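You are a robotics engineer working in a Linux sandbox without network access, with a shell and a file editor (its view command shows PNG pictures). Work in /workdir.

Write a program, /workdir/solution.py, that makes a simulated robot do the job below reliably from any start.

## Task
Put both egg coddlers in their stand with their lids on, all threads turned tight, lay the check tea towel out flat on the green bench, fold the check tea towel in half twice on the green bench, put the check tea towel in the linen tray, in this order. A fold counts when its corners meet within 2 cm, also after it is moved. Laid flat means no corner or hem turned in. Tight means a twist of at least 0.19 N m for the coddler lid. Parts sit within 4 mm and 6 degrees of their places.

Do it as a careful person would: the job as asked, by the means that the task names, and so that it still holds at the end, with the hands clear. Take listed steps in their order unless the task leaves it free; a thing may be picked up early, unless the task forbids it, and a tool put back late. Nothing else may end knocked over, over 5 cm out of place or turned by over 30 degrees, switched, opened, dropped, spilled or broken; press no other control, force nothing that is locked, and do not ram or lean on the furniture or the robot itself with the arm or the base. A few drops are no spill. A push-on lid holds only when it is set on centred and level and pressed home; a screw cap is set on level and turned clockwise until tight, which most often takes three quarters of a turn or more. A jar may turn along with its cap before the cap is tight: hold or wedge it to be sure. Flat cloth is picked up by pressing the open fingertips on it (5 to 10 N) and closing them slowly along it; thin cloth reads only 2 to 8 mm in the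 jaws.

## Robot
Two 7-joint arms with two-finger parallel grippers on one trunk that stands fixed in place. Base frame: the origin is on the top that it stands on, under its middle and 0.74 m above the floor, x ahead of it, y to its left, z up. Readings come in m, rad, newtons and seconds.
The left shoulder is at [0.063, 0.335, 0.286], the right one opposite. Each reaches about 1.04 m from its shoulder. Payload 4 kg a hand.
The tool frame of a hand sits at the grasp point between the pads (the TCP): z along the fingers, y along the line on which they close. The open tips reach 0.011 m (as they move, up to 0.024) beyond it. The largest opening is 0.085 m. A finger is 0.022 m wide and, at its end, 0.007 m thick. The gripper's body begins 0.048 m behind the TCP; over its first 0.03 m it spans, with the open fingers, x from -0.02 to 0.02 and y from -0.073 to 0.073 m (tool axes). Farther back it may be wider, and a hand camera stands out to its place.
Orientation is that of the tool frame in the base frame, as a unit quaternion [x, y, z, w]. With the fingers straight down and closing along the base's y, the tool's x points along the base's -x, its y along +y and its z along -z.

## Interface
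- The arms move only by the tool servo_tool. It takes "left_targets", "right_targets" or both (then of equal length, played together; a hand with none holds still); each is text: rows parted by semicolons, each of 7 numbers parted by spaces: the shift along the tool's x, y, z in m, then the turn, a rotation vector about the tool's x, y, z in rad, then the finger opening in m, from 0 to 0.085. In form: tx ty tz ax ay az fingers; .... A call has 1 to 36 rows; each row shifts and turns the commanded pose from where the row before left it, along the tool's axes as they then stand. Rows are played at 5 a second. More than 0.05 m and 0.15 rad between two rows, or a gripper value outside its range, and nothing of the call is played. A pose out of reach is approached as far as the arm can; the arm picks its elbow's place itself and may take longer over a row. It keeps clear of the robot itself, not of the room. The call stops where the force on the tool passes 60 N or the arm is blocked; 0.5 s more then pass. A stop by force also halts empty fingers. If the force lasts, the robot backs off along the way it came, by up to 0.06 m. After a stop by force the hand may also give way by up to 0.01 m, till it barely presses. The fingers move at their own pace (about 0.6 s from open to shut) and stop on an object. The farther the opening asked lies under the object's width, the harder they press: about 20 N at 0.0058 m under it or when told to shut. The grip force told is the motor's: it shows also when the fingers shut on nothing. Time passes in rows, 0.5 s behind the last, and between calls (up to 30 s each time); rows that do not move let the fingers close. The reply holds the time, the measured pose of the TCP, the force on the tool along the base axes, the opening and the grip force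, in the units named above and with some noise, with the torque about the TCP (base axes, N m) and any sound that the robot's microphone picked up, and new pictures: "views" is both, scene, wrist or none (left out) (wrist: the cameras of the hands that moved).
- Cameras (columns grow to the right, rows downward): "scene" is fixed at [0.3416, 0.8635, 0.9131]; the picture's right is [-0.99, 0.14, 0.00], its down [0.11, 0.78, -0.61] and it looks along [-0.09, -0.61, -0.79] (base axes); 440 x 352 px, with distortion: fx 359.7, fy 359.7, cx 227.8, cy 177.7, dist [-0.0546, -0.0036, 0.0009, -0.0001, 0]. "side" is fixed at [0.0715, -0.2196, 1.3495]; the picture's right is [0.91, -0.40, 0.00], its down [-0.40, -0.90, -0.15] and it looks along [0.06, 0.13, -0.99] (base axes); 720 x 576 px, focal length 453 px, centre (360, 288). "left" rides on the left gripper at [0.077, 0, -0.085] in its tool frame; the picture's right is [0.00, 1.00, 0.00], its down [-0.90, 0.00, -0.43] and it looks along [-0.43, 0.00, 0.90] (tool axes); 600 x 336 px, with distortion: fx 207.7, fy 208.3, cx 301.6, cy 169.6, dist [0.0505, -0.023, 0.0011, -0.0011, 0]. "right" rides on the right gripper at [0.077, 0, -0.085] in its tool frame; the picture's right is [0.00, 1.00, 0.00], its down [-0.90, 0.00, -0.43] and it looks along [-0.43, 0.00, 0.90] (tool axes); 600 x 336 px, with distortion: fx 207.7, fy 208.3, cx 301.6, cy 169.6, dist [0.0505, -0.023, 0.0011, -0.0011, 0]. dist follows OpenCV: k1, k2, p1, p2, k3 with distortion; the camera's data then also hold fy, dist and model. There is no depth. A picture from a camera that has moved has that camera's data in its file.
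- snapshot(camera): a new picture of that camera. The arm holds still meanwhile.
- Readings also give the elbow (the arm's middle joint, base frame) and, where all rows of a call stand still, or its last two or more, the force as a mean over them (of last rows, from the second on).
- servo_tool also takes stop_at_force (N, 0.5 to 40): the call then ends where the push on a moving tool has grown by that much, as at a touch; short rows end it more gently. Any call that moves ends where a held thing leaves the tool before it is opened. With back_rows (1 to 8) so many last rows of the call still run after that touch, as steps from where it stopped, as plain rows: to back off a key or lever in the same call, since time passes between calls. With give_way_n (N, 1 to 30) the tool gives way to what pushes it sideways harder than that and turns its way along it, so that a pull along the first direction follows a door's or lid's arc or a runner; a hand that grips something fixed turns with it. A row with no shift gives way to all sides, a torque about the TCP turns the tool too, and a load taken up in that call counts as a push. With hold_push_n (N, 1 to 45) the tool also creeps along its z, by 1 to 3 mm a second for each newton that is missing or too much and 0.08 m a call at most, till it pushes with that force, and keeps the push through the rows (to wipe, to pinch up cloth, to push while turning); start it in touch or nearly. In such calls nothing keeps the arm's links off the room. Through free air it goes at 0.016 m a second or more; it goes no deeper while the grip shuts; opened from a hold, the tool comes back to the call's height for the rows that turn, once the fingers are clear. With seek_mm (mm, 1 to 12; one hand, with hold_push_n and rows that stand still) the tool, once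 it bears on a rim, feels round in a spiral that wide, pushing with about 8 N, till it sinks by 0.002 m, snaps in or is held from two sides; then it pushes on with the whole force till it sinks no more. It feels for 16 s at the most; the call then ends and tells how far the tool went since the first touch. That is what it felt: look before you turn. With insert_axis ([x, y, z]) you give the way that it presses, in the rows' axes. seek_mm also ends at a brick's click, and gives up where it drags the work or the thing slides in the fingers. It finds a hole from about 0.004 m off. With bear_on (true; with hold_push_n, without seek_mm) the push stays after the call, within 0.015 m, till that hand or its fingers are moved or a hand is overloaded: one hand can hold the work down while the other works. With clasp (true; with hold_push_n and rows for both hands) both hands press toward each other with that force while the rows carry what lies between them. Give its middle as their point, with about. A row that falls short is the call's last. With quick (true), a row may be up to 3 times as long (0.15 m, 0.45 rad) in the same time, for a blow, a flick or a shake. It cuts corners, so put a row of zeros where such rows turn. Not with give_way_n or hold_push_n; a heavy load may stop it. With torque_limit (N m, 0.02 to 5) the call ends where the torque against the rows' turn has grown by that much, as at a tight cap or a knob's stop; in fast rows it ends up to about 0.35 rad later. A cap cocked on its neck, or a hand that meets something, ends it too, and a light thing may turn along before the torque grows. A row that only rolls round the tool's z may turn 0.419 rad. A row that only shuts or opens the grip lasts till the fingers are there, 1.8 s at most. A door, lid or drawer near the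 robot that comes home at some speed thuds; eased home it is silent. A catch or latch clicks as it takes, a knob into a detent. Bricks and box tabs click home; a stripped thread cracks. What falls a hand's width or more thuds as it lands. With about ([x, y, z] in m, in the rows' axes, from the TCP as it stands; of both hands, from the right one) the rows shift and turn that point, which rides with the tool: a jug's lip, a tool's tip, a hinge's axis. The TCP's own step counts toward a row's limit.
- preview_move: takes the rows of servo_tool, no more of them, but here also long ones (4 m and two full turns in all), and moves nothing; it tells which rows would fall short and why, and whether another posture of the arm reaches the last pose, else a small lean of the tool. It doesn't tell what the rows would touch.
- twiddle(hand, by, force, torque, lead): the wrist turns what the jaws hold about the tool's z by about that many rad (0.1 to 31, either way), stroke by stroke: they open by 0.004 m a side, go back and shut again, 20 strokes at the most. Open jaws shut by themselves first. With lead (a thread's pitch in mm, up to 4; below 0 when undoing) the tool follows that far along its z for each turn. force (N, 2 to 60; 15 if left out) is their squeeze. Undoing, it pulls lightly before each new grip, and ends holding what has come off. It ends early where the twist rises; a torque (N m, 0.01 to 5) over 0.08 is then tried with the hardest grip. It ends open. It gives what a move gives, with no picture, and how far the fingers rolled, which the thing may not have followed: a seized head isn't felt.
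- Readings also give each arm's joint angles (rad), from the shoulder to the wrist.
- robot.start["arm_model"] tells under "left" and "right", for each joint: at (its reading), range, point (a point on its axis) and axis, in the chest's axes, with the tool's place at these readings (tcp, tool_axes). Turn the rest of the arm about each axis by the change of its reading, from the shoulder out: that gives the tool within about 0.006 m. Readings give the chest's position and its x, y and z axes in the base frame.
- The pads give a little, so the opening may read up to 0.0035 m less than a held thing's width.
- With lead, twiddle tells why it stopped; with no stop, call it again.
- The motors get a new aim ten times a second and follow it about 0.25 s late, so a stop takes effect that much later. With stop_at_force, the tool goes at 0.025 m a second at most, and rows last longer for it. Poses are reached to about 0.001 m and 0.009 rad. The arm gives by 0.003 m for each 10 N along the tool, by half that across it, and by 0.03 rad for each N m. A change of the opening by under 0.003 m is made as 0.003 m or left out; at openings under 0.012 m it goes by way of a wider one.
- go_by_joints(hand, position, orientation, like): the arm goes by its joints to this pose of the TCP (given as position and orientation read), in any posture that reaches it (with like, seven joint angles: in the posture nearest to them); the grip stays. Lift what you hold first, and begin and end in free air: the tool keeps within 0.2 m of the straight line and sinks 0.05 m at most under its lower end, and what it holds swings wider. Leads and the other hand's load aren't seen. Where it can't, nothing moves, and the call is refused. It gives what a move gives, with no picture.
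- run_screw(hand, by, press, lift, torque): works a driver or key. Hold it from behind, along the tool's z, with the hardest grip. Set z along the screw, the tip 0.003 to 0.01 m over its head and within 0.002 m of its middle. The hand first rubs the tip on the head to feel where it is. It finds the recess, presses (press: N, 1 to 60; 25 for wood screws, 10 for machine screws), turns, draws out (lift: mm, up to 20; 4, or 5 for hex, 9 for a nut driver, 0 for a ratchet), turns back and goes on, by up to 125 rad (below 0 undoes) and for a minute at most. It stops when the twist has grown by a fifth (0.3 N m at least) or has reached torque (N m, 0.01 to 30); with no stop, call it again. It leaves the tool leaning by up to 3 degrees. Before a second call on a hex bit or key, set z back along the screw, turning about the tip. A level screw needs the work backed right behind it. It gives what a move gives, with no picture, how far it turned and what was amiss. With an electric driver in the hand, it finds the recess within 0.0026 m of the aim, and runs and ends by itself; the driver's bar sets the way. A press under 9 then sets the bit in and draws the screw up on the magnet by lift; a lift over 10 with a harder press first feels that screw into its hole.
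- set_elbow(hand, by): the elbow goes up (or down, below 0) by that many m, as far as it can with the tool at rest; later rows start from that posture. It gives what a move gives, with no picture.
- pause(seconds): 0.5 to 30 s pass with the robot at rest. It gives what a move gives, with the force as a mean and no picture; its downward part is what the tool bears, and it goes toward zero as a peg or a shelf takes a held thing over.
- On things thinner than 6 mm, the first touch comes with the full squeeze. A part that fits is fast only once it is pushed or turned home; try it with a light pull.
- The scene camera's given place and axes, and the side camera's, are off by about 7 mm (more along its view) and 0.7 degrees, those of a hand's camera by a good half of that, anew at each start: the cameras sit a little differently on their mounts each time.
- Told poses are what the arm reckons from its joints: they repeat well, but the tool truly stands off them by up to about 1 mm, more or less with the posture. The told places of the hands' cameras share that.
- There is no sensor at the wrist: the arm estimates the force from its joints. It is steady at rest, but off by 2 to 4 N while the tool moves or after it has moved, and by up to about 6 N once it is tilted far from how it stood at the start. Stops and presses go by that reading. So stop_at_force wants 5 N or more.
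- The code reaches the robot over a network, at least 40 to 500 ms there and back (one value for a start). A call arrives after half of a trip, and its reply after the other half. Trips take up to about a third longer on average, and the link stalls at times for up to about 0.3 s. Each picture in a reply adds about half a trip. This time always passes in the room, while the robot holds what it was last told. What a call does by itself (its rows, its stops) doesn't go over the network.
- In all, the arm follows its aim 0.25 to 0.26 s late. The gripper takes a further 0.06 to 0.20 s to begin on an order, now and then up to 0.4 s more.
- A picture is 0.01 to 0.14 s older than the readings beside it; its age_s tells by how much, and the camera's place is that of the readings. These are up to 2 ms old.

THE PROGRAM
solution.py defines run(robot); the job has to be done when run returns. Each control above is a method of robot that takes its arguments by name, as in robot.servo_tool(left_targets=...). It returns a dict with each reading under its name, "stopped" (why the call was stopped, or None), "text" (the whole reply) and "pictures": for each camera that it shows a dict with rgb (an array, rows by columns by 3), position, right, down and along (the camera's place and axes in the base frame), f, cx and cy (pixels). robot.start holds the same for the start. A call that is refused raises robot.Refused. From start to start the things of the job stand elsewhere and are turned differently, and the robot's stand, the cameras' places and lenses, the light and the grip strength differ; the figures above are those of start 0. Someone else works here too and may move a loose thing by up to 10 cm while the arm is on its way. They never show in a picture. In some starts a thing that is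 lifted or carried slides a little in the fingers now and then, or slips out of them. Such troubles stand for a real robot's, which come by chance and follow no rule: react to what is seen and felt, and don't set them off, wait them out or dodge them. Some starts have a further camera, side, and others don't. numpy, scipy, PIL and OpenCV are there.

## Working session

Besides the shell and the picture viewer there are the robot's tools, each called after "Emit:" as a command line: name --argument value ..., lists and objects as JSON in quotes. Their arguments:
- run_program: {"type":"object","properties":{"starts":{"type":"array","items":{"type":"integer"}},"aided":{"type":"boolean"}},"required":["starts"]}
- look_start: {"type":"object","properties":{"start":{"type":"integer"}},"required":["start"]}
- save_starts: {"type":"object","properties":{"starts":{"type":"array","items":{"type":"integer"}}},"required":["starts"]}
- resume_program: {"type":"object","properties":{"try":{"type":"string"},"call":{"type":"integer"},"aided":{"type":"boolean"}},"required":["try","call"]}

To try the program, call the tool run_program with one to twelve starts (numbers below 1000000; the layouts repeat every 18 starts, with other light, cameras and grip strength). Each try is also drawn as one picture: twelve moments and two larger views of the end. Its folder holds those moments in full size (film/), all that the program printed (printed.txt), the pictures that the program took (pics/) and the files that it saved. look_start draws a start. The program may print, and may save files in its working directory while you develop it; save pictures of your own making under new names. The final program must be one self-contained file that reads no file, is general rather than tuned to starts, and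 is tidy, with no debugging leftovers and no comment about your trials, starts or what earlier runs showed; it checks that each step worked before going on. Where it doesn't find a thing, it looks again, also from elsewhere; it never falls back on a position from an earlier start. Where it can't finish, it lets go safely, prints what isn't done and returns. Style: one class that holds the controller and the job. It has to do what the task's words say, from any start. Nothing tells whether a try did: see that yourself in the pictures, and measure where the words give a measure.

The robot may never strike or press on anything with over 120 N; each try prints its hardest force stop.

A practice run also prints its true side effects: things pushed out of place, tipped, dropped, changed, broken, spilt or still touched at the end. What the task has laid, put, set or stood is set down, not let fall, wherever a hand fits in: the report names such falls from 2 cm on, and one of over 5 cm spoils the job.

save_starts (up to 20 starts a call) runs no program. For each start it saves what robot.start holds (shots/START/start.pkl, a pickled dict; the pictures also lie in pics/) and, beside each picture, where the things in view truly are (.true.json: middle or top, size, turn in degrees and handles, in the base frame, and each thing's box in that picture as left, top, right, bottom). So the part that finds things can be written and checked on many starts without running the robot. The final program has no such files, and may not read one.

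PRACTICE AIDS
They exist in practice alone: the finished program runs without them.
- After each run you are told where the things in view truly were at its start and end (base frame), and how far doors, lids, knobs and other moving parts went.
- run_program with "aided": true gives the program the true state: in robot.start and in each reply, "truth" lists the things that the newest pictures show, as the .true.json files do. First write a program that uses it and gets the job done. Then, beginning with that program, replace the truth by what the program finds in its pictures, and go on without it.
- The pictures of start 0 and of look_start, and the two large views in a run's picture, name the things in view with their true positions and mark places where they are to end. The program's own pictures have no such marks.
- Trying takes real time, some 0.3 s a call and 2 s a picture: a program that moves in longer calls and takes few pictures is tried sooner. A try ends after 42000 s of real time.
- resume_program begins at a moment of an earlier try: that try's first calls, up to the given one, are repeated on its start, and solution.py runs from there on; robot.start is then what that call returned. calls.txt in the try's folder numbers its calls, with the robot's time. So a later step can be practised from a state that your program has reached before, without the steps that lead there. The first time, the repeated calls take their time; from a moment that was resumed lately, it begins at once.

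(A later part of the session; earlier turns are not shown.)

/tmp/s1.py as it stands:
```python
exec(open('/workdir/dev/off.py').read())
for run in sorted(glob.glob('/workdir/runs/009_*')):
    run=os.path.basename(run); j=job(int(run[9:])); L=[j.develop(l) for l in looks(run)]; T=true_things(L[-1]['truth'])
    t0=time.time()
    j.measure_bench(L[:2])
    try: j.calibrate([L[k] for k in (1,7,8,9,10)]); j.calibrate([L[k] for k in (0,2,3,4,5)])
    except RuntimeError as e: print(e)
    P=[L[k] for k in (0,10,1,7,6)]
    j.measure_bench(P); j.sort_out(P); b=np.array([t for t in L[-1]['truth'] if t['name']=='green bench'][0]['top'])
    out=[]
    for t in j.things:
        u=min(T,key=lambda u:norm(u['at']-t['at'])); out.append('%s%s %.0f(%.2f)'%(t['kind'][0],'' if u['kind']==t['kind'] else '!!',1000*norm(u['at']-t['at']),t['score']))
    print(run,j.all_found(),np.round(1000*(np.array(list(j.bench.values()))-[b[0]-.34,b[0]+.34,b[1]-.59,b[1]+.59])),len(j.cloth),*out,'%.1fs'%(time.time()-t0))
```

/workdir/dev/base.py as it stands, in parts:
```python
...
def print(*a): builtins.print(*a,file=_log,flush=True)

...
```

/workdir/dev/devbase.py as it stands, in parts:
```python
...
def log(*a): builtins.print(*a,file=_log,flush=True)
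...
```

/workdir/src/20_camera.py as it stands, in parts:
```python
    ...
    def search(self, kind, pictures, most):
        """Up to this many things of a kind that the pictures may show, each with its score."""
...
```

```bash
cd /workdir; cat > dev/b1.py <<'E'
"""b1.py RUN [starts]: per view: pic number, open, excess, stray, next action"""
import sys,re,glob
for d in sorted(glob.glob('/workdir/runs/%s_start*'%sys.argv[1])):
    s=d.split('start')[-1]
    if sys.argv[2:] and s not in sys.argv[2:]: continue
    out=[]; cur=None
    for l in open(d+'/log.txt'):
        m=re.search(r'VIEW pics (\d+).*?(?:open (\S+))?(?: top (\S+))?$',l.strip())
        if m: cur=dict(p=m[1],o=m[2],top=m[3],e=None,a=[]); out.append(cur); continue
        if cur is None: continue
        m=re.search(r'sides \[(.*?)\] stray (\S+)',l)
        if m and cur['e'] is None: cur['e']='%s s%d'%(','.join('%d'%round(1000*float(x)) for x in m[1].split()),1000*float(m[2]))
        m=re.search(r'ACT (.*)',l)
        if m:
            t=m[1].split(); cur['a'].append(t[0] if t[0]!='hem' else t[-1]+t[1]+t[2])
        if 'FLAT' in l: cur['a'].append('FLAT')
        if 'reverse' in l: cur['a'].append('rev')
        m=re.search(r'brush (\d+) (\[.*\])',l)
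        if m: cur['a'].append('%s/%s'%(max(eval(m[2])),m[1]))
    print(s,' | '.join('p%s %s (%s) %s'%(c['p'],c['o'],c['e'],' '.join(c['a'])) for c in out if c['e']))
E
python3 dev/b1.py 041
```

```text
288 p14 0.24 (-159,-221,-117,-227 s38) shake | p16 0.32 (-140,-90,-212,-56 s43) in37c0 rev | p18 0.52 (-166,-56,-81,-54 s22) flipped36c2 | p20 0.52 (-155,-62,-89,-50 s26) flipped36c2 | p22 0.83 (-51,8,-27,-36 s22) brush 5/6 | p24 0.88 (-40,-13,-31,6 s24) flipped42c1 | p26 0.83 (-71,3,-39,-2 s7) away42c2 | p28 0.78 (-88,-3,-89,0 s10) drag | p30 1.0 (0,-1,1,-2 s7) FLAT flipped30c2 | p32 0.8 (14,-116,12,-118 s10) in31c1 rev | p34 0.8 (-26,-25,-44,-55 s28) brush 6/6 | p36 0.85 (1,0,-48,-26 s92) away42c2 | p38 0.86 (-13,-10,-40,-13 s88) away41c2 | p40 0.76 (-94,0,-89,-8 s11) drag | p42 0.99 (1,-2,1,-1 s7) FLAT flipped31c2 | p44 0.8 (13,-115,10,-120 s3) brush 3/3 | p46 0.87 (52,-116,48,-125 s7) in36c1 rev | p48 0.9 (-42,2,-24,-9 s13) brush 3/4 | p50 0.87 (-28,10,-32,-34 s26) away42c2
290 p18 0.23 (-114,-229,-162,-218 s88) shake | p20 0.51 (-83,-176,-80,24 s48) flipped18c1 | p22 0.51 (-93,-194,-93,-215 s132) in27c2 rev | p24 0.82 (59,-148,45,-159 s8) brush 3/5 | p26 0.84 (66,-151,66,-148 s6) in38c1 rev | p28 0.71 (-82,1,-98,-15 s23) away42c2 | p30 0.77 (-95,-7,-91,-6 s6) drag | p32 0.99 (-1,-9,1,1 s6) FLAT flipped30c2 | p34 0.91 (50,-115,50,-123 s5) brush 4/4 | p36 0.93 (90,-116,90,-124 s26) in39c1 rev | p38 0.82 (-48,-30,-25,-36 s8) brush 5/6 | p40 0.96 (-34,-2,6,2 s12) away41c2 | p42 0.78 (-90,-3,-92,-2 s9) drag | p44 1.0 (1,-3,1,-3 s6) FLAT in30c2 rev | p46 0.92 (52,-116,55,-120 s13) brush 4/4 | p48 0.94 (51,-119,121,-115 s66) in40c1 rev | p50 0.82 (-64,-1,-56,-5 s10) away42c2
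292 p17 0.26 (-143,-198,-113,-187 s81) shake | p19 0.56 (-92,-62,-123,-30 s23) flipped37c2 | p21 0.71 (-58,-51,-64,-50 s9) flipped37c2 | p23 0.8 (-33,-44,-32,-49 s7) brush 6/6 | p25 0.76 (6,-85,-28,-56 s65) in30c2 rev | p27 0.87 (29,-119,29,-116 s4) brush 4/4 | p29 0.87 (30,-118,27,-115 s5) in34c1 rev | p31 0.92 (-31,1,-16,-1 s24) brush 3/4 | p33 0.91 (-31,0,-25,-8 s55) away42c2 | p35 0.78 (-90,-1,-91,1 s6) drag | p37 1.0 (-1,1,4,2 s6) FLAT in30c2 in31c2 rev | p39 0.86 (31,-116,32,-117 s3) brush 3/3 | p41 0.85 (49,-111,64,-143 s25) in36c2 rev | p43 0.9 (-24,2,-26,-12 s12) brush 6/6 | p45 0.94 (-14,-5,-24,-4 s43) away41c2 | p47 0.95 (-17,-2,-20,-1 s51) brush 3/4 | p49 0.94 (-14,0,-23,-9 s91) away42c2 | p51 0.77 (-90,0,-98,-2 s6) drag | p53 1.0 (-1,1,3,-1 s8) FLAT flipped31c2
293 p18 0.26 (-143,-193,-135,-215 s57) shake | p20 0.28 (-133,-190,-108,-200 s79) shake | p22 0.54 (350,-263,-61,77 s276) flipped25c1 | p24 0.54 (80,-342,-57,49 s71) flipped25c1 | p26 0.74 (92,-185,83,-180 s18) in39c2 flipped39c2 | p28 0.83 (-46,-24,-30,-28 s15) brush 5/6 | p30 0.84 (-39,-24,-38,-31 s4) drag | p32 0.84 (-36,-20,-33,-29 s6) brush 3/6 | p34 0.82 (-37,-33,-35,-37 s5) flipped39c2 | p36 0.88 (-40,-5,-30,3 s17) brush 2/4 | p38 0.96 (-12,2,7,-9 s41) away42c2 | p40 0.78 (-94,-4,-87,0 s8) drag | p42 0.99 (-1,0,2,-2 s7) FLAT flipped31c2 | p44 0.94 (86,-117,88,-116 s6) away40c2 in39c2 rev | p46 0.87 (-10,-29,-22,-43 s13) brush 5/6 | p48 0.88 (1,-30,-28,-44 s16) flipped39c2 | p50 0.81 (-47,-34,-27,-44 s11) brush 5/6 | p52 0.82 (-39,-39,-39,-40 s9) in27c2 rev
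294 p18 0.27 (-125,-172,-149,-221 s49) shake | p20 0.52 (-60,-361,51,44 s97) flipped19c1 | p22 0.51 (50,-310,87,-197 s14) in38c1 rev | p24 0.75 (-53,-30,-58,-44 s23) brush 6/6 | p26 0.99 (1,2,-4,-5 s6) FLAT flipped30c2 | p28 0.92 (86,-115,86,-119 s6) brush 4/4 | p30 0.91 (81,-147,78,-112 s66) away40c2 | p32 0.76 (-94,-25,-89,-35 s6) in39c2 rev | p34 0.75 (-52,-34,-66,-40 s18) flipped39c2 | p36 0.82 (-39,-26,-32,-42 s11) brush 5/6 | p38 0.92 (0,-27,-1,-36 s8) in30c2 rev | p40 0.93 (93,-116,79,-120 s10) brush 4/4 | p42 0.89 (83,-118,50,-120 s75) in38c2 flipped38c2 | p44 0.87 (-56,3,-22,-5 s12) brush 4/4
296 p18 0.31 (-115,-175,-79,-217 s89) shake | p20 0.58 (-110,-26,-126,-34 s19) away40c2 | p22 0.8 (-99,-4,-95,-12 s7) drag | p24 1.0 (-1,-3,-1,1 s6) FLAT flipped30c2 | p26 0.93 (83,-115,87,-118 s6) brush 4/4 | p28 0.93 (82,-114,88,-118 s6) away40c2 in40c2 | p30 0.91 (87,-125,88,-121 s9) brush 4/4 | p32 0.93 (86,-115,89,-121 s7) in39c2 rev | p34 0.83 (-44,-30,-30,-31 s8) brush 6/6 | p36 0.86 (-24,-28,-27,-32 s14) flipped39c2 | p38 0.92 (2,-23,-5,-39 s10) brush 4/4 | p40 0.93 (-2,-32,-5,-32 s6) drag | p42 0.92 (-5,-31,1,-29 s8) brush 4/4 | p44 0.91 (-2,-31,-1,-47 s42) flipped35c1 | p46 0.82 (-54,-18,-32,-21 s39) brush 4/6 | p48 0.87 (-28,-8,-44,-12 s42) flipped41c1 | p50 0.9 (-36,-3,-31,1 s7) brush 4/4 | p52 0.91 (-35,-2,-31,0 s7) away42c2 | p54 0.79 (-97,-3,-91,1 s6) drag | p56 0.99 (0,0,4,-1 s7) FLAT in31c2 rev
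297 p18 0.25 (-105,-252,-127,-207 s57) shake | p20 0.57 (-179,-25,-67,17 s38) in21c1 rev | p22 0.7 (64,-185,81,-192 s22) in38c2 rev | p24 0.88 (-37,-5,-39,0 s16) brush 4/4 | p26 0.88 (-26,-9,-32,-15 s12) drag | p28 0.89 (-28,-2,-32,5 s14) brush 4/4 | p30 0.89 (-31,-5,-36,5 s11) away41c2 | p32 0.83 (-84,-4,-86,5 s8) drag | p34 1.0 (6,0,0,-2 s10) brush 2/2 | p36 1.0 (5,-1,0,0 s10) away42c2 | p38 0.83 (-89,-6,-86,4 s6) drag | p40 1.0 (5,-2,1,-2 s10) brush 2/2 | p42 0.99 (-45,1,-34,-1 s4) drag | p44 1.0 (5,2,1,0 s8) FLAT flipped30c2 | p46 0.93 (92,-116,87,-117 s7) away39c2 away40c2 in39c2 rev | p48 0.83 (-22,-33,-48,-23 s7) brush 5/6 | p50 0.89 (-26,4,-38,-5 s18) away42c2 | p52 0.8 (-91,0,-88,-2 s9) drag | p54 1.0 (6,0,3,4 s9) FLAT flipped31c2 | p56 0.92 (88,-117,89,-115 s6) brush 4/4 | p58 0.94 (86,-116,85,-119 s42) in39c2 rev | p60 0.82 (-38,-30,-36,-30 s10) brush 6/6
298 p18 0.27 (-130,-203,-106,-213 s74) shake | p20 0.42 (-133,-123,-154,-52 s19) flipped29c1 | p22 0.79 (-32,-43,-33,-54 s20) brush 6/6 | p24 0.8 (-37,-28,-50,8 s57) flipped34c1 | p26 0.83 (-32,-31,-32,-36 s6) brush 5/6 | p28 0.92 (-4,-26,-3,-32 s21) drag | p30 0.91 (-2,-31,-3,-26 s25) brush 4/4 | p32 0.91 (-3,-28,-2,-27 s25) away40c2 | p34 0.74 (-96,-39,-96,-22 s21) drag | p36 0.93 (2,-36,-2,-18 s16) brush 4/4 | p38 0.94 (5,-34,-2,-20 s15) flipped39c2 | p40 0.85 (-36,11,-36,-20 s14) brush 5/6 | p42 0.98 (3,5,-2,3 s24) away42c2 | p44 0.8 (-88,-1,-96,4 s7) drag | p46 0.99 (5,5,2,-2 s10) brush 2/2 | p48 1.0 (6,4,1,-1 s8) FLAT flipped30c2 | p50 0.84 (26,-112,25,-113 s3) brush 3/4 | p52 0.84 (28,-112,27,-113 s3) in34c1 | p54 0.82 (27,-123,26,-118 s5) brush 3/4 | p56 0.91 (61,-117,64,-122 s12) in36c1 rev
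301 p18 0.25 (-132,-217,-134,-226 s48) shake | p20 0.52 (40,-300,-67,61 s40) flipped25c1 | p22 0.78 (87,-161,86,-168 s9) brush 3/6 | p24 0.85 (82,-165,124,-162 s51) in40c1 rev | p26 0.81 (-58,3,-64,-10 s11) away41c2 | p28 0.79 (-91,1,-95,0 s7) drag | p30 1.0 (0,4,1,1 s6) FLAT in31c2 rev | p32 0.92 (89,-109,75,-123 s11) brush 4/4 | p34 0.93 (83,-109,89,-127 s61) in39c1 rev | p36 0.92 (-34,8,-9,-5 s9) brush 4/4 | p38 0.98 (-10,4,0,-5 s9) away42c2 | p40 0.8 (-89,1,-93,1 s8) drag | p42 0.98 (-3,6,2,-2 s8) FLAT flipped30c2 | p44 0.94 (89,-116,87,-114 s5) away39c2 | p46 0.73 (-88,-32,-91,-30 s6) drag | p48 0.93 (-6,-28,3,-28 s6) brush 4/4
302 p17 0.25 (-135,-223,-93,-237 s51) shake | p19 0.35 (-150,-46,-232,-30 s27) flipped34c1 | p21 0.66 (-96,-22,10,-55 s96) flipped29c1 | p23 0.78 (-4,-118,-3,-119 s4) brush 4/4 | p25 0.84 (26,-117,28,-118 s21) in34c1 rev | p27 0.82 (-38,5,-27,-23 s27) brush 6/6 | p29 0.86 (-36,7,-31,-10 s50) away41c2 | p31 0.88 (-47,4,-21,-10 s41) brush 3/4 | p33 0.86 (-38,4,-26,-26 s102) away41c2 | p35 0.73 (-106,-4,-103,-3 s7) drag | p37 0.99 (3,-4,-1,0 s10) brush 2/2 | p39 0.99 (4,-2,-2,0 s8) FLAT flipped31c2 | p41 0.75 (-2,-116,0,-122 s7) brush 4/4 | p43 0.8 (11,-117,10,-118 s11) in32c1 rev | p45 0.86 (-18,-26,-22,-47 s24) brush 6/6 | p47 0.92 (-6,-32,-8,-27 s74) flipped39c2 | p49 0.76 (-66,-37,-59,-31 s10) flipped39c2
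303 p14 0.23 (-143,-222,-149,-244 s60) shake | p16 0.23 (-158,-216,-140,-238 s54) shake | p18 0.55 (-38,-198,-82,43 s45) flipped25c1 | p20 0.74 (38,-172,38,-156 s19) brush 2/4 | p22 0.85 (116,-164,118,-171 s54) in41c1 rev | p24 0.81 (-61,-2,-60,-2 s12) away42c2 | p26 0.78 (-92,-5,-96,3 s7) drag | p28 1.0 (2,2,0,-2 s8) FLAT in31c2 rev | p30 0.82 (18,-118,19,-118 s4) brush 4/4 | p32 0.86 (42,-117,47,-116 s18) in35c1 rev | p34 0.83 (-124,7,-6,3 s31) away42c2 | p36 0.71 (-117,2,-109,-5 s9) drag | p38 0.93 (-25,-4,-24,-3 s7) brush 3/4 | p40 0.89 (-28,0,-34,-15 s36) away42c2 | p42 0.72 (-112,-2,-111,3 s7) drag | p44 0.92 (-27,-3,-27,-1 s9) brush 4/4 | p46 0.87 (-29,4,-47,-7 s38) flipped42c2 | p48 0.89 (-33,1,-33,-1 s9) brush 3/4 | p50 0.99 (-14,-2,-6,-11 s8) drag | p52 1.0 (0,1,2,3 s8) FLAT flipped30c2 | p54 0.85 (31,-116,29,-117 s6) in34c1 rev | p56 0.8 (-32,-32,-62,-35 s8) flipped39c2
304 p18 0.27 (-154,-176,-130,-183 s74) shake | p20 0.55 (-61,-122,-69,25 s53) in27c1 flipped26c1 | p22 0.62 (-186,1383,1376,-163 s265) in30c1 | p24 0.62 (-27,587,961,-160 s19) in30c1 | p26 0.61 (110,2244,2277,142 s190) in29c1 rev | p28 0.79 (-32,-37,-47,-38 s50) brush 6/6 | p30 0.85 (-10,-10,-39,-26 s66) away40c2 | p32 0.76 (-93,2,-94,-15 s7) drag | p34 1.0 (2,1,4,-2 s6) FLAT flipped31c2 | p36 0.76 (-2,-116,-6,-124 s8) in30c1 | p38 0.77 (7,-119,-2,-124 s15) brush 2/2 | p40 0.8 (16,-117,10,-118 s6) in32c1 | p42 0.77 (6,-129,0,-117 s9) brush 2/2 | p44 0.8 (37,-119,-29,-120 s28) in32c1 rev | p46 0.74 (-34,-54,-32,-75 s26) flipped35c2 | p48 0.83 (-37,-35,-28,-31 s6) brush 6/6 | p50 0.78 (-53,-47,-24,-35 s17) in27c2 | p52 0.77 (-54,-45,-24,-49 s15) brush 3/6
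```

```bash
cd /workdir; python3 dev/v5.py 041 303:38 303:40 303:44 303:46 302:27 302:29 302:31 302:33 292:43 292:45 292:47 292:49
```

```text
(no output)
```

View /workdir/view/a.png

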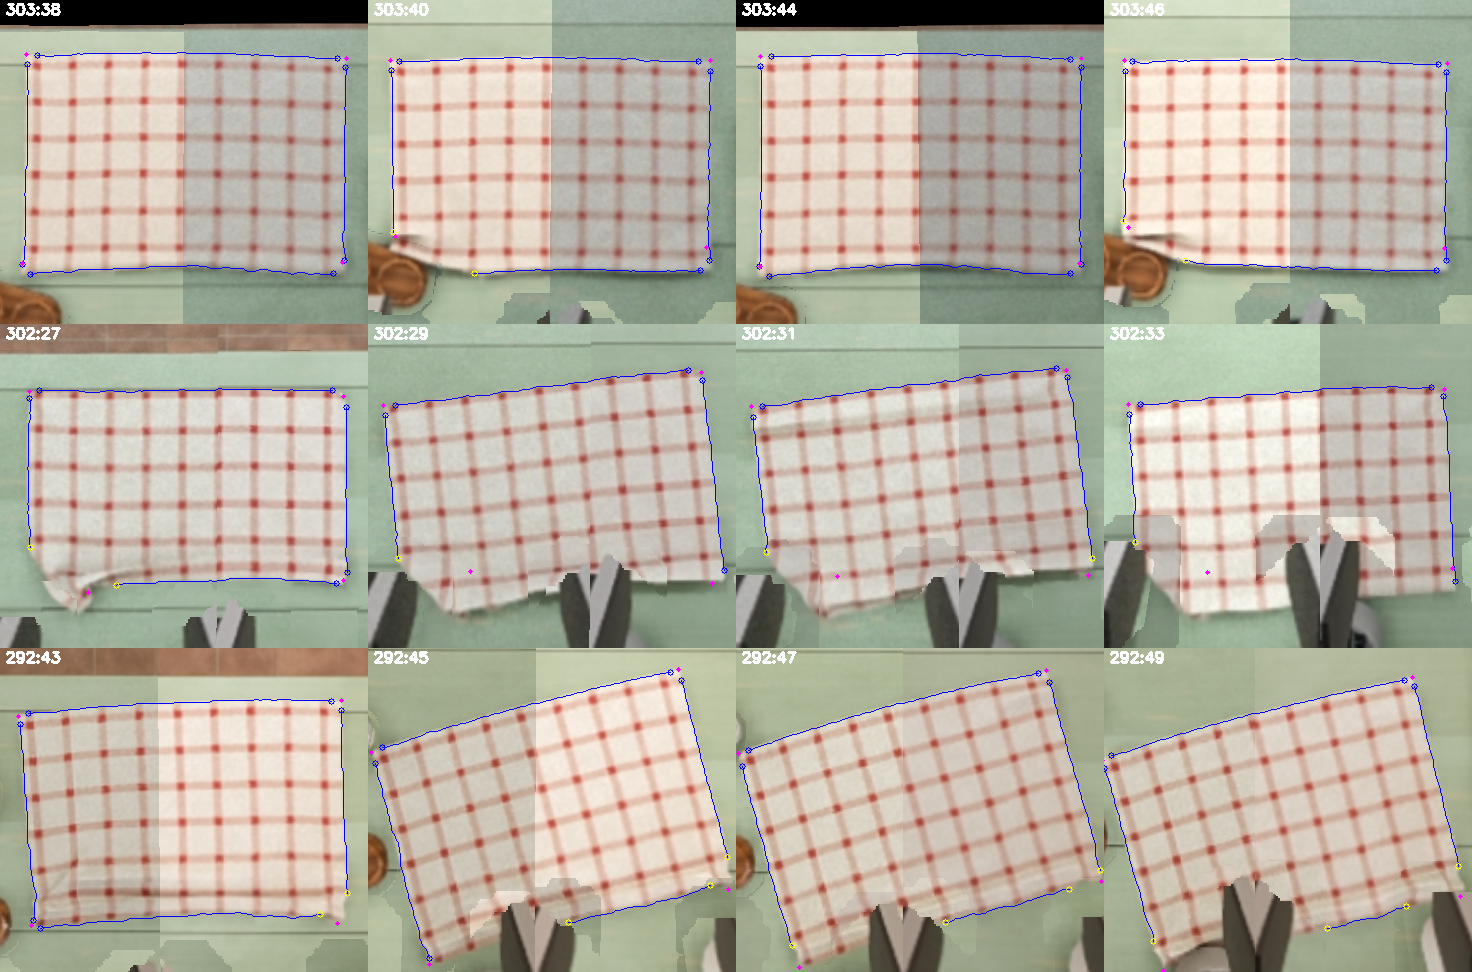

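```bash
cd /workdir; python3 dev/v5.py 041 294:24 294:26 298:40 298:42 293:36 293:38 290:38 290:40 296:34 296:36 296:42 296:44 294:36 294:38 296:50 296:52
```

```text
(no output)
```

View /workdir/view/a.png

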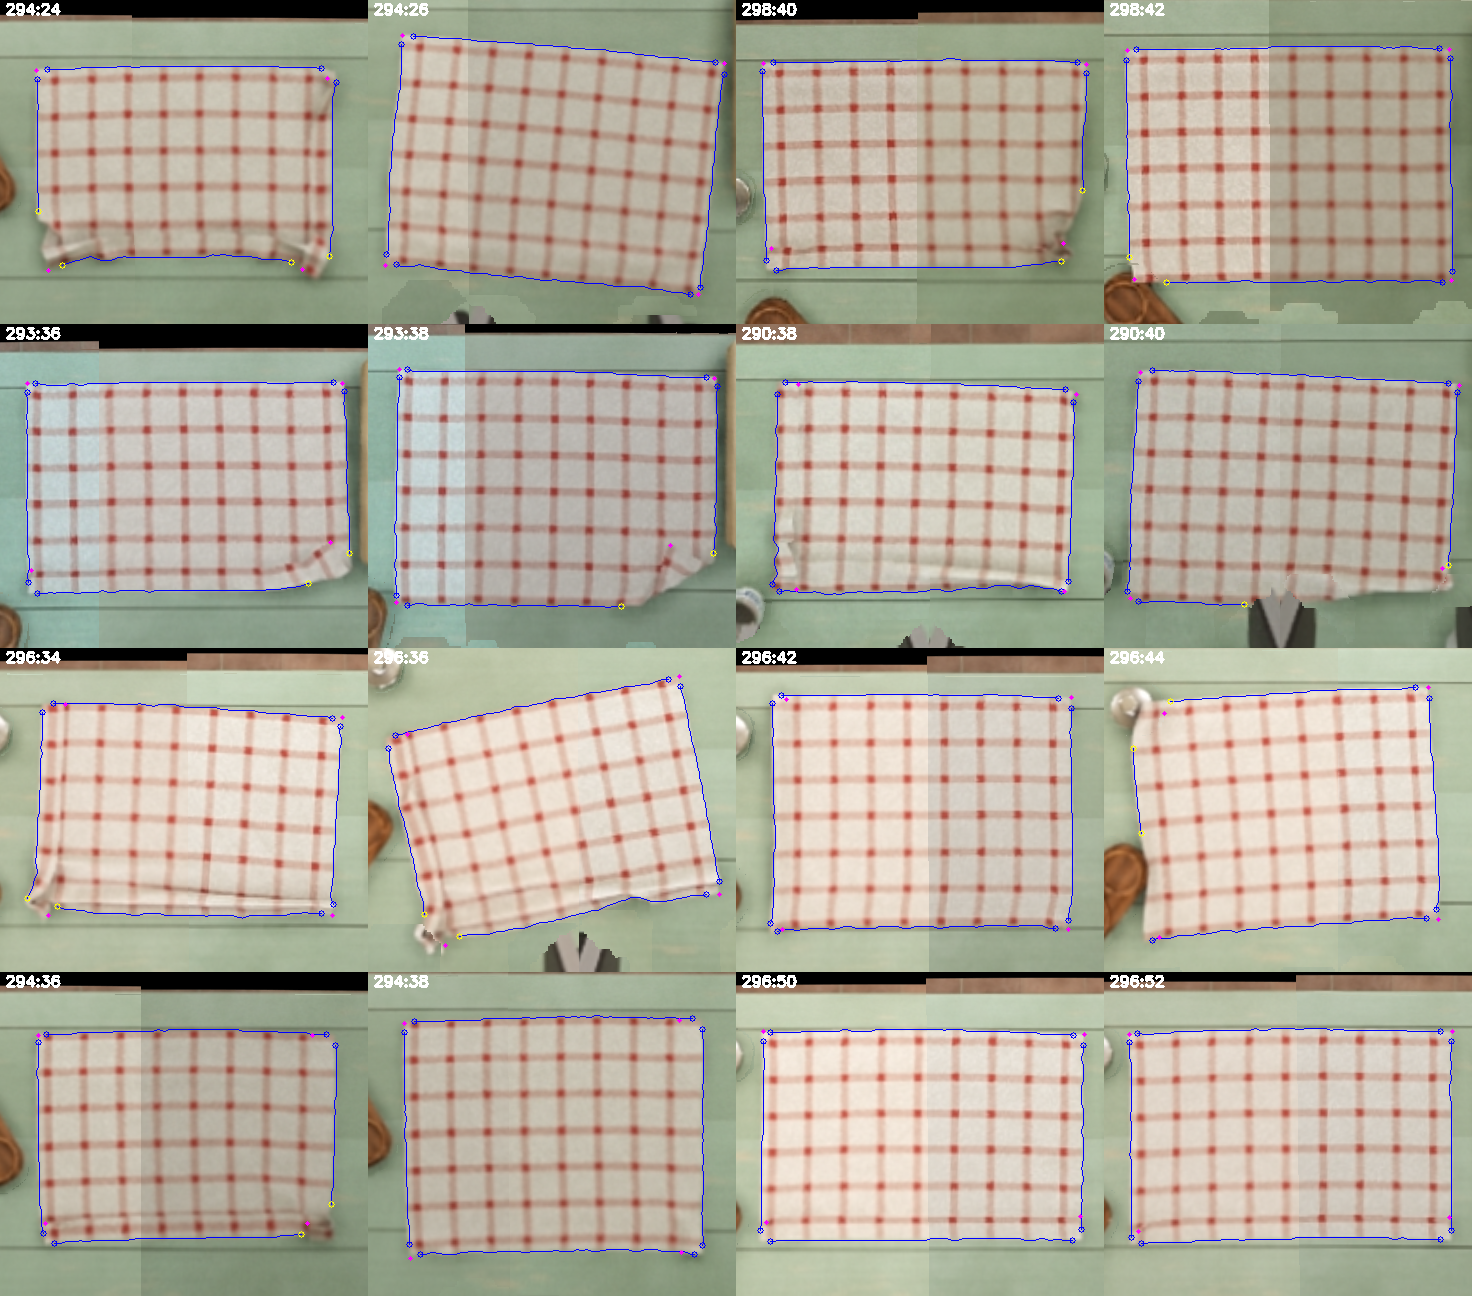

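```bash
cd /workdir; python3 dev/s1.py 040; python3 dev/s1.py 039; cat src/00_head.py | sed -n 1,167p
```

```text
008 33>shake 35>34c2@-2 37>F37c1@-177 39>AWAY42c2@179 41>drag 43>fold1 45>fold2 48>stow(0)+drag
009 38>shake! 40>shake! 42>shake! 44>shake 46>F35c2@-151 48>F39c2@179 50>F39c2@-179 52>AWAY42c2@179 54>drag 56>fold1 58>fold2 63>18c0@101 65>F21c2@174! 67>F19c1@177 69>35c0@106 71>F39c1@-151 73>AWAY42c2@-172 75>drag 77>fold1 79>fold2 82>stow(0)+drag
010 38>shake 40>F28c1@-155 42>F24c1@-125 44>32c0@86 46>AWAY40c2@177 48>drag 50>fold1 52>fold2 55>stow(0)+drag
011 38>shake! 40>shake! 42>shake 44>F26c1@-115 46>34c1@90 48>F39c2@179 50>AWAY40c2@177 52>drag 54>fold1 56>fold2 59>stow(0)+drag
012 37>shake 39>AWAY41c2@-174 41>drag 43>fold1 45>fold2 48>stow(0)+drag
013 44>shake 46>F24c1@-120 48>F35c1@89 50>F39c2@-179 52>AWAY39c2@179 54>drag 56>31c2@-92 58>38c0@-90 60>AWAY42c2@-179 62>drag 64>fold1 66>fold2 69>stow(0)+drag
014 44>shake 46>F22c1@119 48>33c1@-92 50>F38c1@-179 52>27c2@-90 54>AWAY42c2@-88 56>drag 58>fold1 60>fold2 65>21c1@102! 67>22c2@99 69>F20c2@-179! 71>F19c2@179! 73>shake 75>F30c2@-180 77>AWAY39c2@-92 79>drag 81>F39c2@178 83>AWAY40c2@178 85>drag 87>30c2@-93 89>37c2@-90 91>F30c2@-91 93>F39c2@-93 95>F39c2@179 97>AWAY39c2@-177 99>drag 101>30c2@-91 103>F38c2@90 105>AWAY40c2@178 107>drag 109>AWAY40c2@179 111>drag 113>31c2@-91 115>F42c1@90 117>AWAY42c2@178 119>drag 121>AWAY41c2@179 123>drag 125>F41c2@-180
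016 38>shake 40>F37c1@-163 42>F21c0@125! 44>hem 20 c0 [ 0.3084 -0.1784] [ 0.4557 -0.0702] flipped+shake 46>hem 20 c0 [ 0.2953 -0.1812] [ 0.4548 -0.0841] flipped+shake 48>F36c2@170 50>AWAY41c2@-178 52>drag 54>fold1 56>fold2 61>21c2@100 63>18c1@-3 65>22c0@-76 67>F22c1@-121 69>27c2@89 71>41c1@88 73>AWAY42c2@-179 75>drag 77>fold1 79>fold2 82>stow(0)+drag 92>fetch 96>shake 98>F27c0@-139 100>F27c1@148 102>F23c1@140 104>F26c1@-177 106>26c2@-90 108>39c2@-90 110>F42c1@-179 112>AWAY41c2@-179 114>drag 116>AWAY42c2@179 118>drag 120>30c2@-90 122>41c1@90 124>AWAY41c2@-179 126>drag 128>AWAY41c2@-177 130>drag 132>28c2@89 134>38c0@88
021 45>shake 47>F21c1@116 49>AWAY39c2@-97 51>drag 53>fold1 55>fold2 58>stow(0)+drag
022 39>shake 41>F26c1@167 43>F25c1@126 45>28c1@-89 47>F36c1@179 49>F39c2@-176 51>40c0@1 53>AWAY43c2@-174 55>drag 57>AWAY42c2@-178 59>drag 61>30c2@91 63>31c1@-89 65>AWAY42c2@179 67>drag 69>AWAY42c2@-179 71>drag 73>F30c2@89 75>F30c1@-89 77>F37c1@-178 79>F39c2@-177 81>27c2@-88 83>29c0@92! 85>30c0@94 87>21c0@79 89>32c1@94 91>F28c2@-88 93>F30c1@92 95>F33c2@177 97>F35c2@178! 99>shake! 101>shake! 103>shake! 105>shake
023 50>shake! 52>shake 54>22c1@-113 56>41c1@-88 58>fold1 60>fold2 63>stow(0)+drag
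025 42>shake 44>F34c2@-163 46>24c1@-113 48>F36c0@-92 50>AWAY42c2@-178 52>drag 54>fold1 56>fold2 59>stow(0)+drag
252 .24>shake .39>AWAY40c2@-170! .39>AWAY40c2@-169 .54>22c1@59 .81>34c1@91 .85>F36c1@-178 .83>F39c2@-176 .82>26c2@-90 .72>30c1@-88 .88>AWAY40c2@179 .72>37c0@0 .92>AWAY40c2@179 .74>drag .94>AWAY40c2@179 .75>drag .95>30c2@90 .87>33c1@92 .81>F41c1@-178 .83>F41c1@-173 .89>AWAY41c2@-179 .83>drag 1.0>fold1 .51>fold2 .27>stow(16)+drag
255 .26>shake! .37>shake .46>F42c1@167! .46>AWAY41c2@166! .46>F38c1@165 .96>AWAY41c2@175 .8>drag .99>fold1 .51>fold2 .26>stow(13)+drag
258 .27>shake! .28>shake .54>25c1@-112 .73>40c1@-91 .93>AWAY42c2@179 .83>drag 1.0>fold1 .51>31c2@17 .5>F31c2@179 .57>28c1@2 .9>39c1@-97 .97>AWAY42c2@-179 .84>drag 1.0>fold1 .5>fold2 .26>stow(13)+drag
259 .25>shake .51>F35c2@-178 .9>AWAY42c2@-179 .8>drag 1.0>fold1 .51>fold2 .27>stow(10)+drag
261 .25>shake .59>23c1@-112 .94>41c1@-87 .98>fold1 .98>fold1 .51>fold2 .27>stow(15)+drag
262 .27>shake .45>F32c1@178 .8>F39c2@178 .79>27c2@-91 .75>33c1@91 .8>AWAY42c2@-178 .78>drag 1.0>AWAY42c2@-180 .79>drag .99>31c2@-90 .85>F33c1@91 .82>F39c2@178 .84>AWAY41c2@-180 .79>drag 1.0>fold1 .51>fold2 .26>stow(8)+drag .26>stow(7)
263 .28>shake! .3>shake .52>F25c1@-119 .77>38c2@87 .9>AWAY40c2@-179! .91>F39c2@179 .82>F38c2@-178 .85>AWAY39c2@-179 .75>drag .93>30c2@89 .99>42c1@90 .92>AWAY43c2@179 .79>drag 1.0>fold1 .52>fold2 .26>F21c2@105! .25>20c1@104! .17>shake .26>shake! .27>shake .72>F33c0@-123 .86>AWAY42c2@179 .83>drag 1.0>AWAY43c2@179 .84>drag 1.0>fold1 .51>fold2 .26>stow(15)+drag
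264
265 .25>shake .56>shake! .54>20c0@-6! .54>F25c1@-116 .83>39c2@91 .84>29c2@89! .23>shake .3>shake .65>20c0@-84 .81>F38c0@90 .78>AWAY41c2@-179! .76>F26c1@176 .69>28c2@86 .84>F40c1@88 .89>27c1@-87 .88>41c1@89 .85>26c2@89 .89>41c1@-87 .89>F31c1@170 .8>F25c1@87 .69>32c1@88 .6>20c2@86!
266 .25>shake .41>F30c1@-158 .59>F37c1@136! .59>F40c1@135 .8>F39c2@175 .84>AWAY41c2@-178 .73>drag 1.0>fold1 .51>fold2 .25>20c1@105 .4>20c1@-4 .41>19c1@-61 .45>F31c2@-163 .75>F36c2@176 .82>AWAY41c2@-179 .77>drag 1.0>fold1 .5>fold2 .26>stow(12)+drag
268 .27>shake .56>F21c1@147 .59>28c2@-85 .79>32c1@-87 .79>30c2@89 .82>F31c1@90 .82>AWAY41c2@179! .82>F38c1@178 .88>AWAY42c2@179 .77>drag 1.0>fold1 .51>fold2 .26>stow(11)+drag
269 .23>shake .46>F33c2@-163 .52>24c1@-111 .89>34c0@-92! .87>33c0@-92! .84>32c0@-98 .66>F30c2@-179 .65>F35c2@173 .85>AWAY42c2@174 .77>drag .99>fold1 .51>fold2 .26>stow(14)+drag
"""Close two egg coddlers and stand them in their stand; spread, fold and stow a tea towel.

A pose is the vector (x, y, z, yaw, tilt, roll). The hand camera sits on the side that yaw points to;
a positive tilt swings the fingers from straight down toward that side, a positive roll to its left.
"""
from contextlib import suppress

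import cv2
import numpy as np
from scipy import ndimage, optimize
from scipy.spatial.transform import Rotation

HANDS = ("left", "right")
TROUBLES = (RuntimeError, ValueError)   # a step that fails, or pictures that make no sense
OPEN = 0.085
TO_WRIST = 0.31
SHOULDER = 0.286
MAST = ((0.0, 0.0, 0.025, 2.0), (0.0, 0.0, 0.055, 0.12))   # upright cylinders: x, y, radius, top

BENCH_DEPTH = 0.68
FAR = 1500                          # pixels this far out stand for what a camera cannot show
CELL = 0.004                        # grain of the maps of the bench
SURVEY = (((0.32, 0.14, 0.33, -1.57, 0.2), (0.4, 0.3, 0.33, 0, 0.15), (0.3, 0.3, 0.33, 1.57, 0.3),
           (0.24, 0.54, 0.33, 1.57, 0.15)),
          ((0.12, 0.62, 0.25, 1.57, 0), (0.42, 0.5, 0.25, 0, 0.1), (0.42, 0.1, 0.25, 0, 0.1)),
          ((0.3, 0.5, 0.22, 0.8, -0.1), (0.28, 0.12, 0.22, -0.8, -0.1), (0.36, -0.12, 0.3, -1.57, 0.3)))

WELL, WELL_FLOOR = 0.036, 0.012     # a well's distance from the stand's middle, and its floor
LID_RESTS = 0.0525                  # height of a lid's lower edge while it rests loose on a jar
SEATED = 0.0897                     # the TCP is below this while it presses on a lid that is home
FEEL = 0.003 * np.array([(0, 0), (1, 0), (-1, 0), (0, 1), (0, -1)])   # where to feel for the way past a rim
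SWEEP = 5.4                         # turn of one screwing stroke
BULK = {"jar": [(0.027, 0.058)], "lid": [(0.029, 0.013), (0.012, 0.035)],
        "coddler": [(0.029, 0.063), (0.012, 0.085)]}                      # radius and top
GRIPS = {"jar": (0.053, 0.028), "lid": (0.0236, 0.0155), "coddler": (0.0236, 0.065)}   # width, height of tips

LONG, SHORT = 0.432, 0.314          # the towel's sides
PITCH = 0.048                       # size of its checks
FINE = 0.002                        # grain of the map of the towel
TIP = 0.026                         # height of the TCP while the fingertips stand on cloth
BITE = 0.031                        # how far from a hem it is pinched
BRUSH = 0.0035                      # height of fingertips that pass over flat cloth, but catch a turned hem
SKEW, JUT = 0.31, 0.049             # folded once, it lies this much askew, a corner this far over the bench's edge
SLANT = 1.2                         # roll of a hand that takes a jutting corner
NIP = 0.05                          # opening of that hand
TRAY = np.array([0.1375, 0.1075])   # half of the tray's length and width


def wrap(angle):
    return (angle + np.pi) % (2 * np.pi) - np.pi


def heading(angle):
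    return np.stack([np.cos(angle), np.sin(angle)], -1)


def bearing(vector):
    return np.arctan2(vector[..., 1], vector[..., 0])


def norm(vector):
    return np.linalg.norm(vector, axis=-1)


def unit(vector):
    return vector / norm(vector)[..., None]


def tool_axes(pose):
    """The tool's x, y and z as the columns of a matrix, for one pose or an array of them."""
    c, s = np.cos(pose[..., 3]), np.sin(pose[..., 3])
    ct, st = np.cos(pose[..., 4]), np.sin(pose[..., 4])
    x, y, z = (np.stack(axis, -1) for axis in ((ct * c, ct * s, st), (s, -c, 0 * c), (st * c, st * s, -ct)))
    cr, sr = np.cos(pose[..., 5:]), np.sin(pose[..., 5:])
    return np.stack([x, cr * y + sr * z, cr * z - sr * y], -1)


def stance(place, z=0.0, yaw=0.0, tilt=0.0):
    """The pose, or the poses, at these places."""
    place = np.asarray(place, float)
    return np.stack(np.broadcast_arrays(place[..., 0], place[..., 1], z, yaw, tilt, 0), -1)


def leftward(vector):
    return vector[..., ::-1] * [-1, 1]


def raised(pose, by):
    return pose + stance((0, 0), by)


def at_height(pose, z):
    pose = np.array(pose, float)
    pose[..., 2] = z
    return pose


def blend(start, end, steps):
    """Evenly spaced states after start, up to end, along the last axis but one."""
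    share = np.linspace(0, 1, steps + 1)[1:, None]
    return start[..., None, :] + share * (end - start)[..., None, :]


def tip_reach(gap):
    """How far the fingertips stand beyond the TCP at this opening."""
    return np.interp(gap, [0, 0.035, 0.058, OPEN], [0.027, 0.0255, 0.021, 0.012])


def hand_balls(gap):
    """Balls (x, y, z, radius) in the tool frame that cover the hand; the first two are the tips."""
    tip, half = tip_reach(gap), gap / 2
    pairs = [(0, half + 0.002, tip - 0.008, 0.008), (0, half + 0.005, tip - 0.026, 0.012),
             (0, half + 0.012, -0.035, 0.017), (0, max(half + 0.01, 0.04), -0.065, 0.021),
             (0, 0.015, -0.115, 0.04), (0.085, 0.033, -0.097, 0.022)]
    middle = [(0.08, 0, -0.097, 0.022), (0, 0, -0.07, 0.022)]
    middle += [(0, 0, -back, 0.047) for back in (0.16, 0.21, 0.26, TO_WRIST)]
    return np.array([(x, side * y, z, r) for x, y, z, r in pairs for side in (1, -1)] + middle)


def cylinder_gap(balls, cylinders):
    """Distances between balls (..., 4) and upright cylinders (n, 4), as (..., n)."""
    across = norm(balls[..., None, :2] - cylinders[:, :2]) - cylinders[:, 2]
    above = balls[..., None, 2] - cylinders[:, 3]
    outside = np.hypot(np.maximum(across, 0), np.maximum(above, 0))
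    return outside + np.minimum(np.maximum(across, above), 0) - balls[..., None, 3]


def grid(x0, x1, y0, y1, cell):
    """Places on the bench as a picture: rows run along x and columns along y."""
    return np.stack(np.meshgrid(np.arange(x0, x1, cell), np.arange(y0, y1, cell), indexing="ij"), -1)


def sample(image, pixels):
    return cv2.remap(image, pixels, None, cv2.INTER_LINEAR)


def largest(mask, weights=1):
    """The connected part of a mask that holds the most weight."""
    labels, count = ndimage.label(mask)
    sums = ndimage.sum_labels(mask * weights, labels, np.arange(count + 1))
    return (labels == np.argmax(sums)) & mask


def summit(values):
    """Row and column of the highest value, to a fraction, and that value (0 if it lies on the edge)."""
    row, column = np.unravel_index(np.argmax(values), values.shape)
    if not (0 < row < values.shape[0] - 1 and 0 < column < values.shape[1] - 1):
        return np.array([row, column], float), 0.0
    lines = np.array([values[row - 1:row + 2, column], values[row, column - 1:column + 2]])
    return [row, column] + lines @ (-0.5, 0, 0.5) / (lines @ (-1, 2, -1) + 1e-9), values[row, column]


def body(*rings, core=(0, 0)):
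    """Points of a convex body: level rings (radius, height), drawn out round a core of these half sizes."""
    out = heading((np.arange(32) + 0.5) * np.pi / 16)
    return np.vstack([np.c_[radius * out + np.sign(out) * core, np.full(32, z)] for radius, z in rings])


SHAPES = {"jar": body((0.0268, 0.02), (0.0268, 0.046), (0.0244, 0.0562)),
          "lid": body((0.028, 0.011), (0.0095, 0.0335)),
          "coddler": body((0.0268, 0.02), (0.0268, 0.046), (0.028, 0.061), (0.0095, 0.0835)),
          "stand": body((0.0305, 0.001), (0.0305, 0.0105), core=(0.0405, 0.005)),
          "tray": body((0.013, 0.001), (0.013, 0.027), core=(0.126, 0.095))}
LOOKS = {"jar": ("grey", 0.046), "lid": ("grey", 0.011), "coddler": ("grey", 0.058),
         "stand": ("brown", 0.01), "tray": ("tan", 0.025)}   # the layer that shows a thing, height of its outline
```

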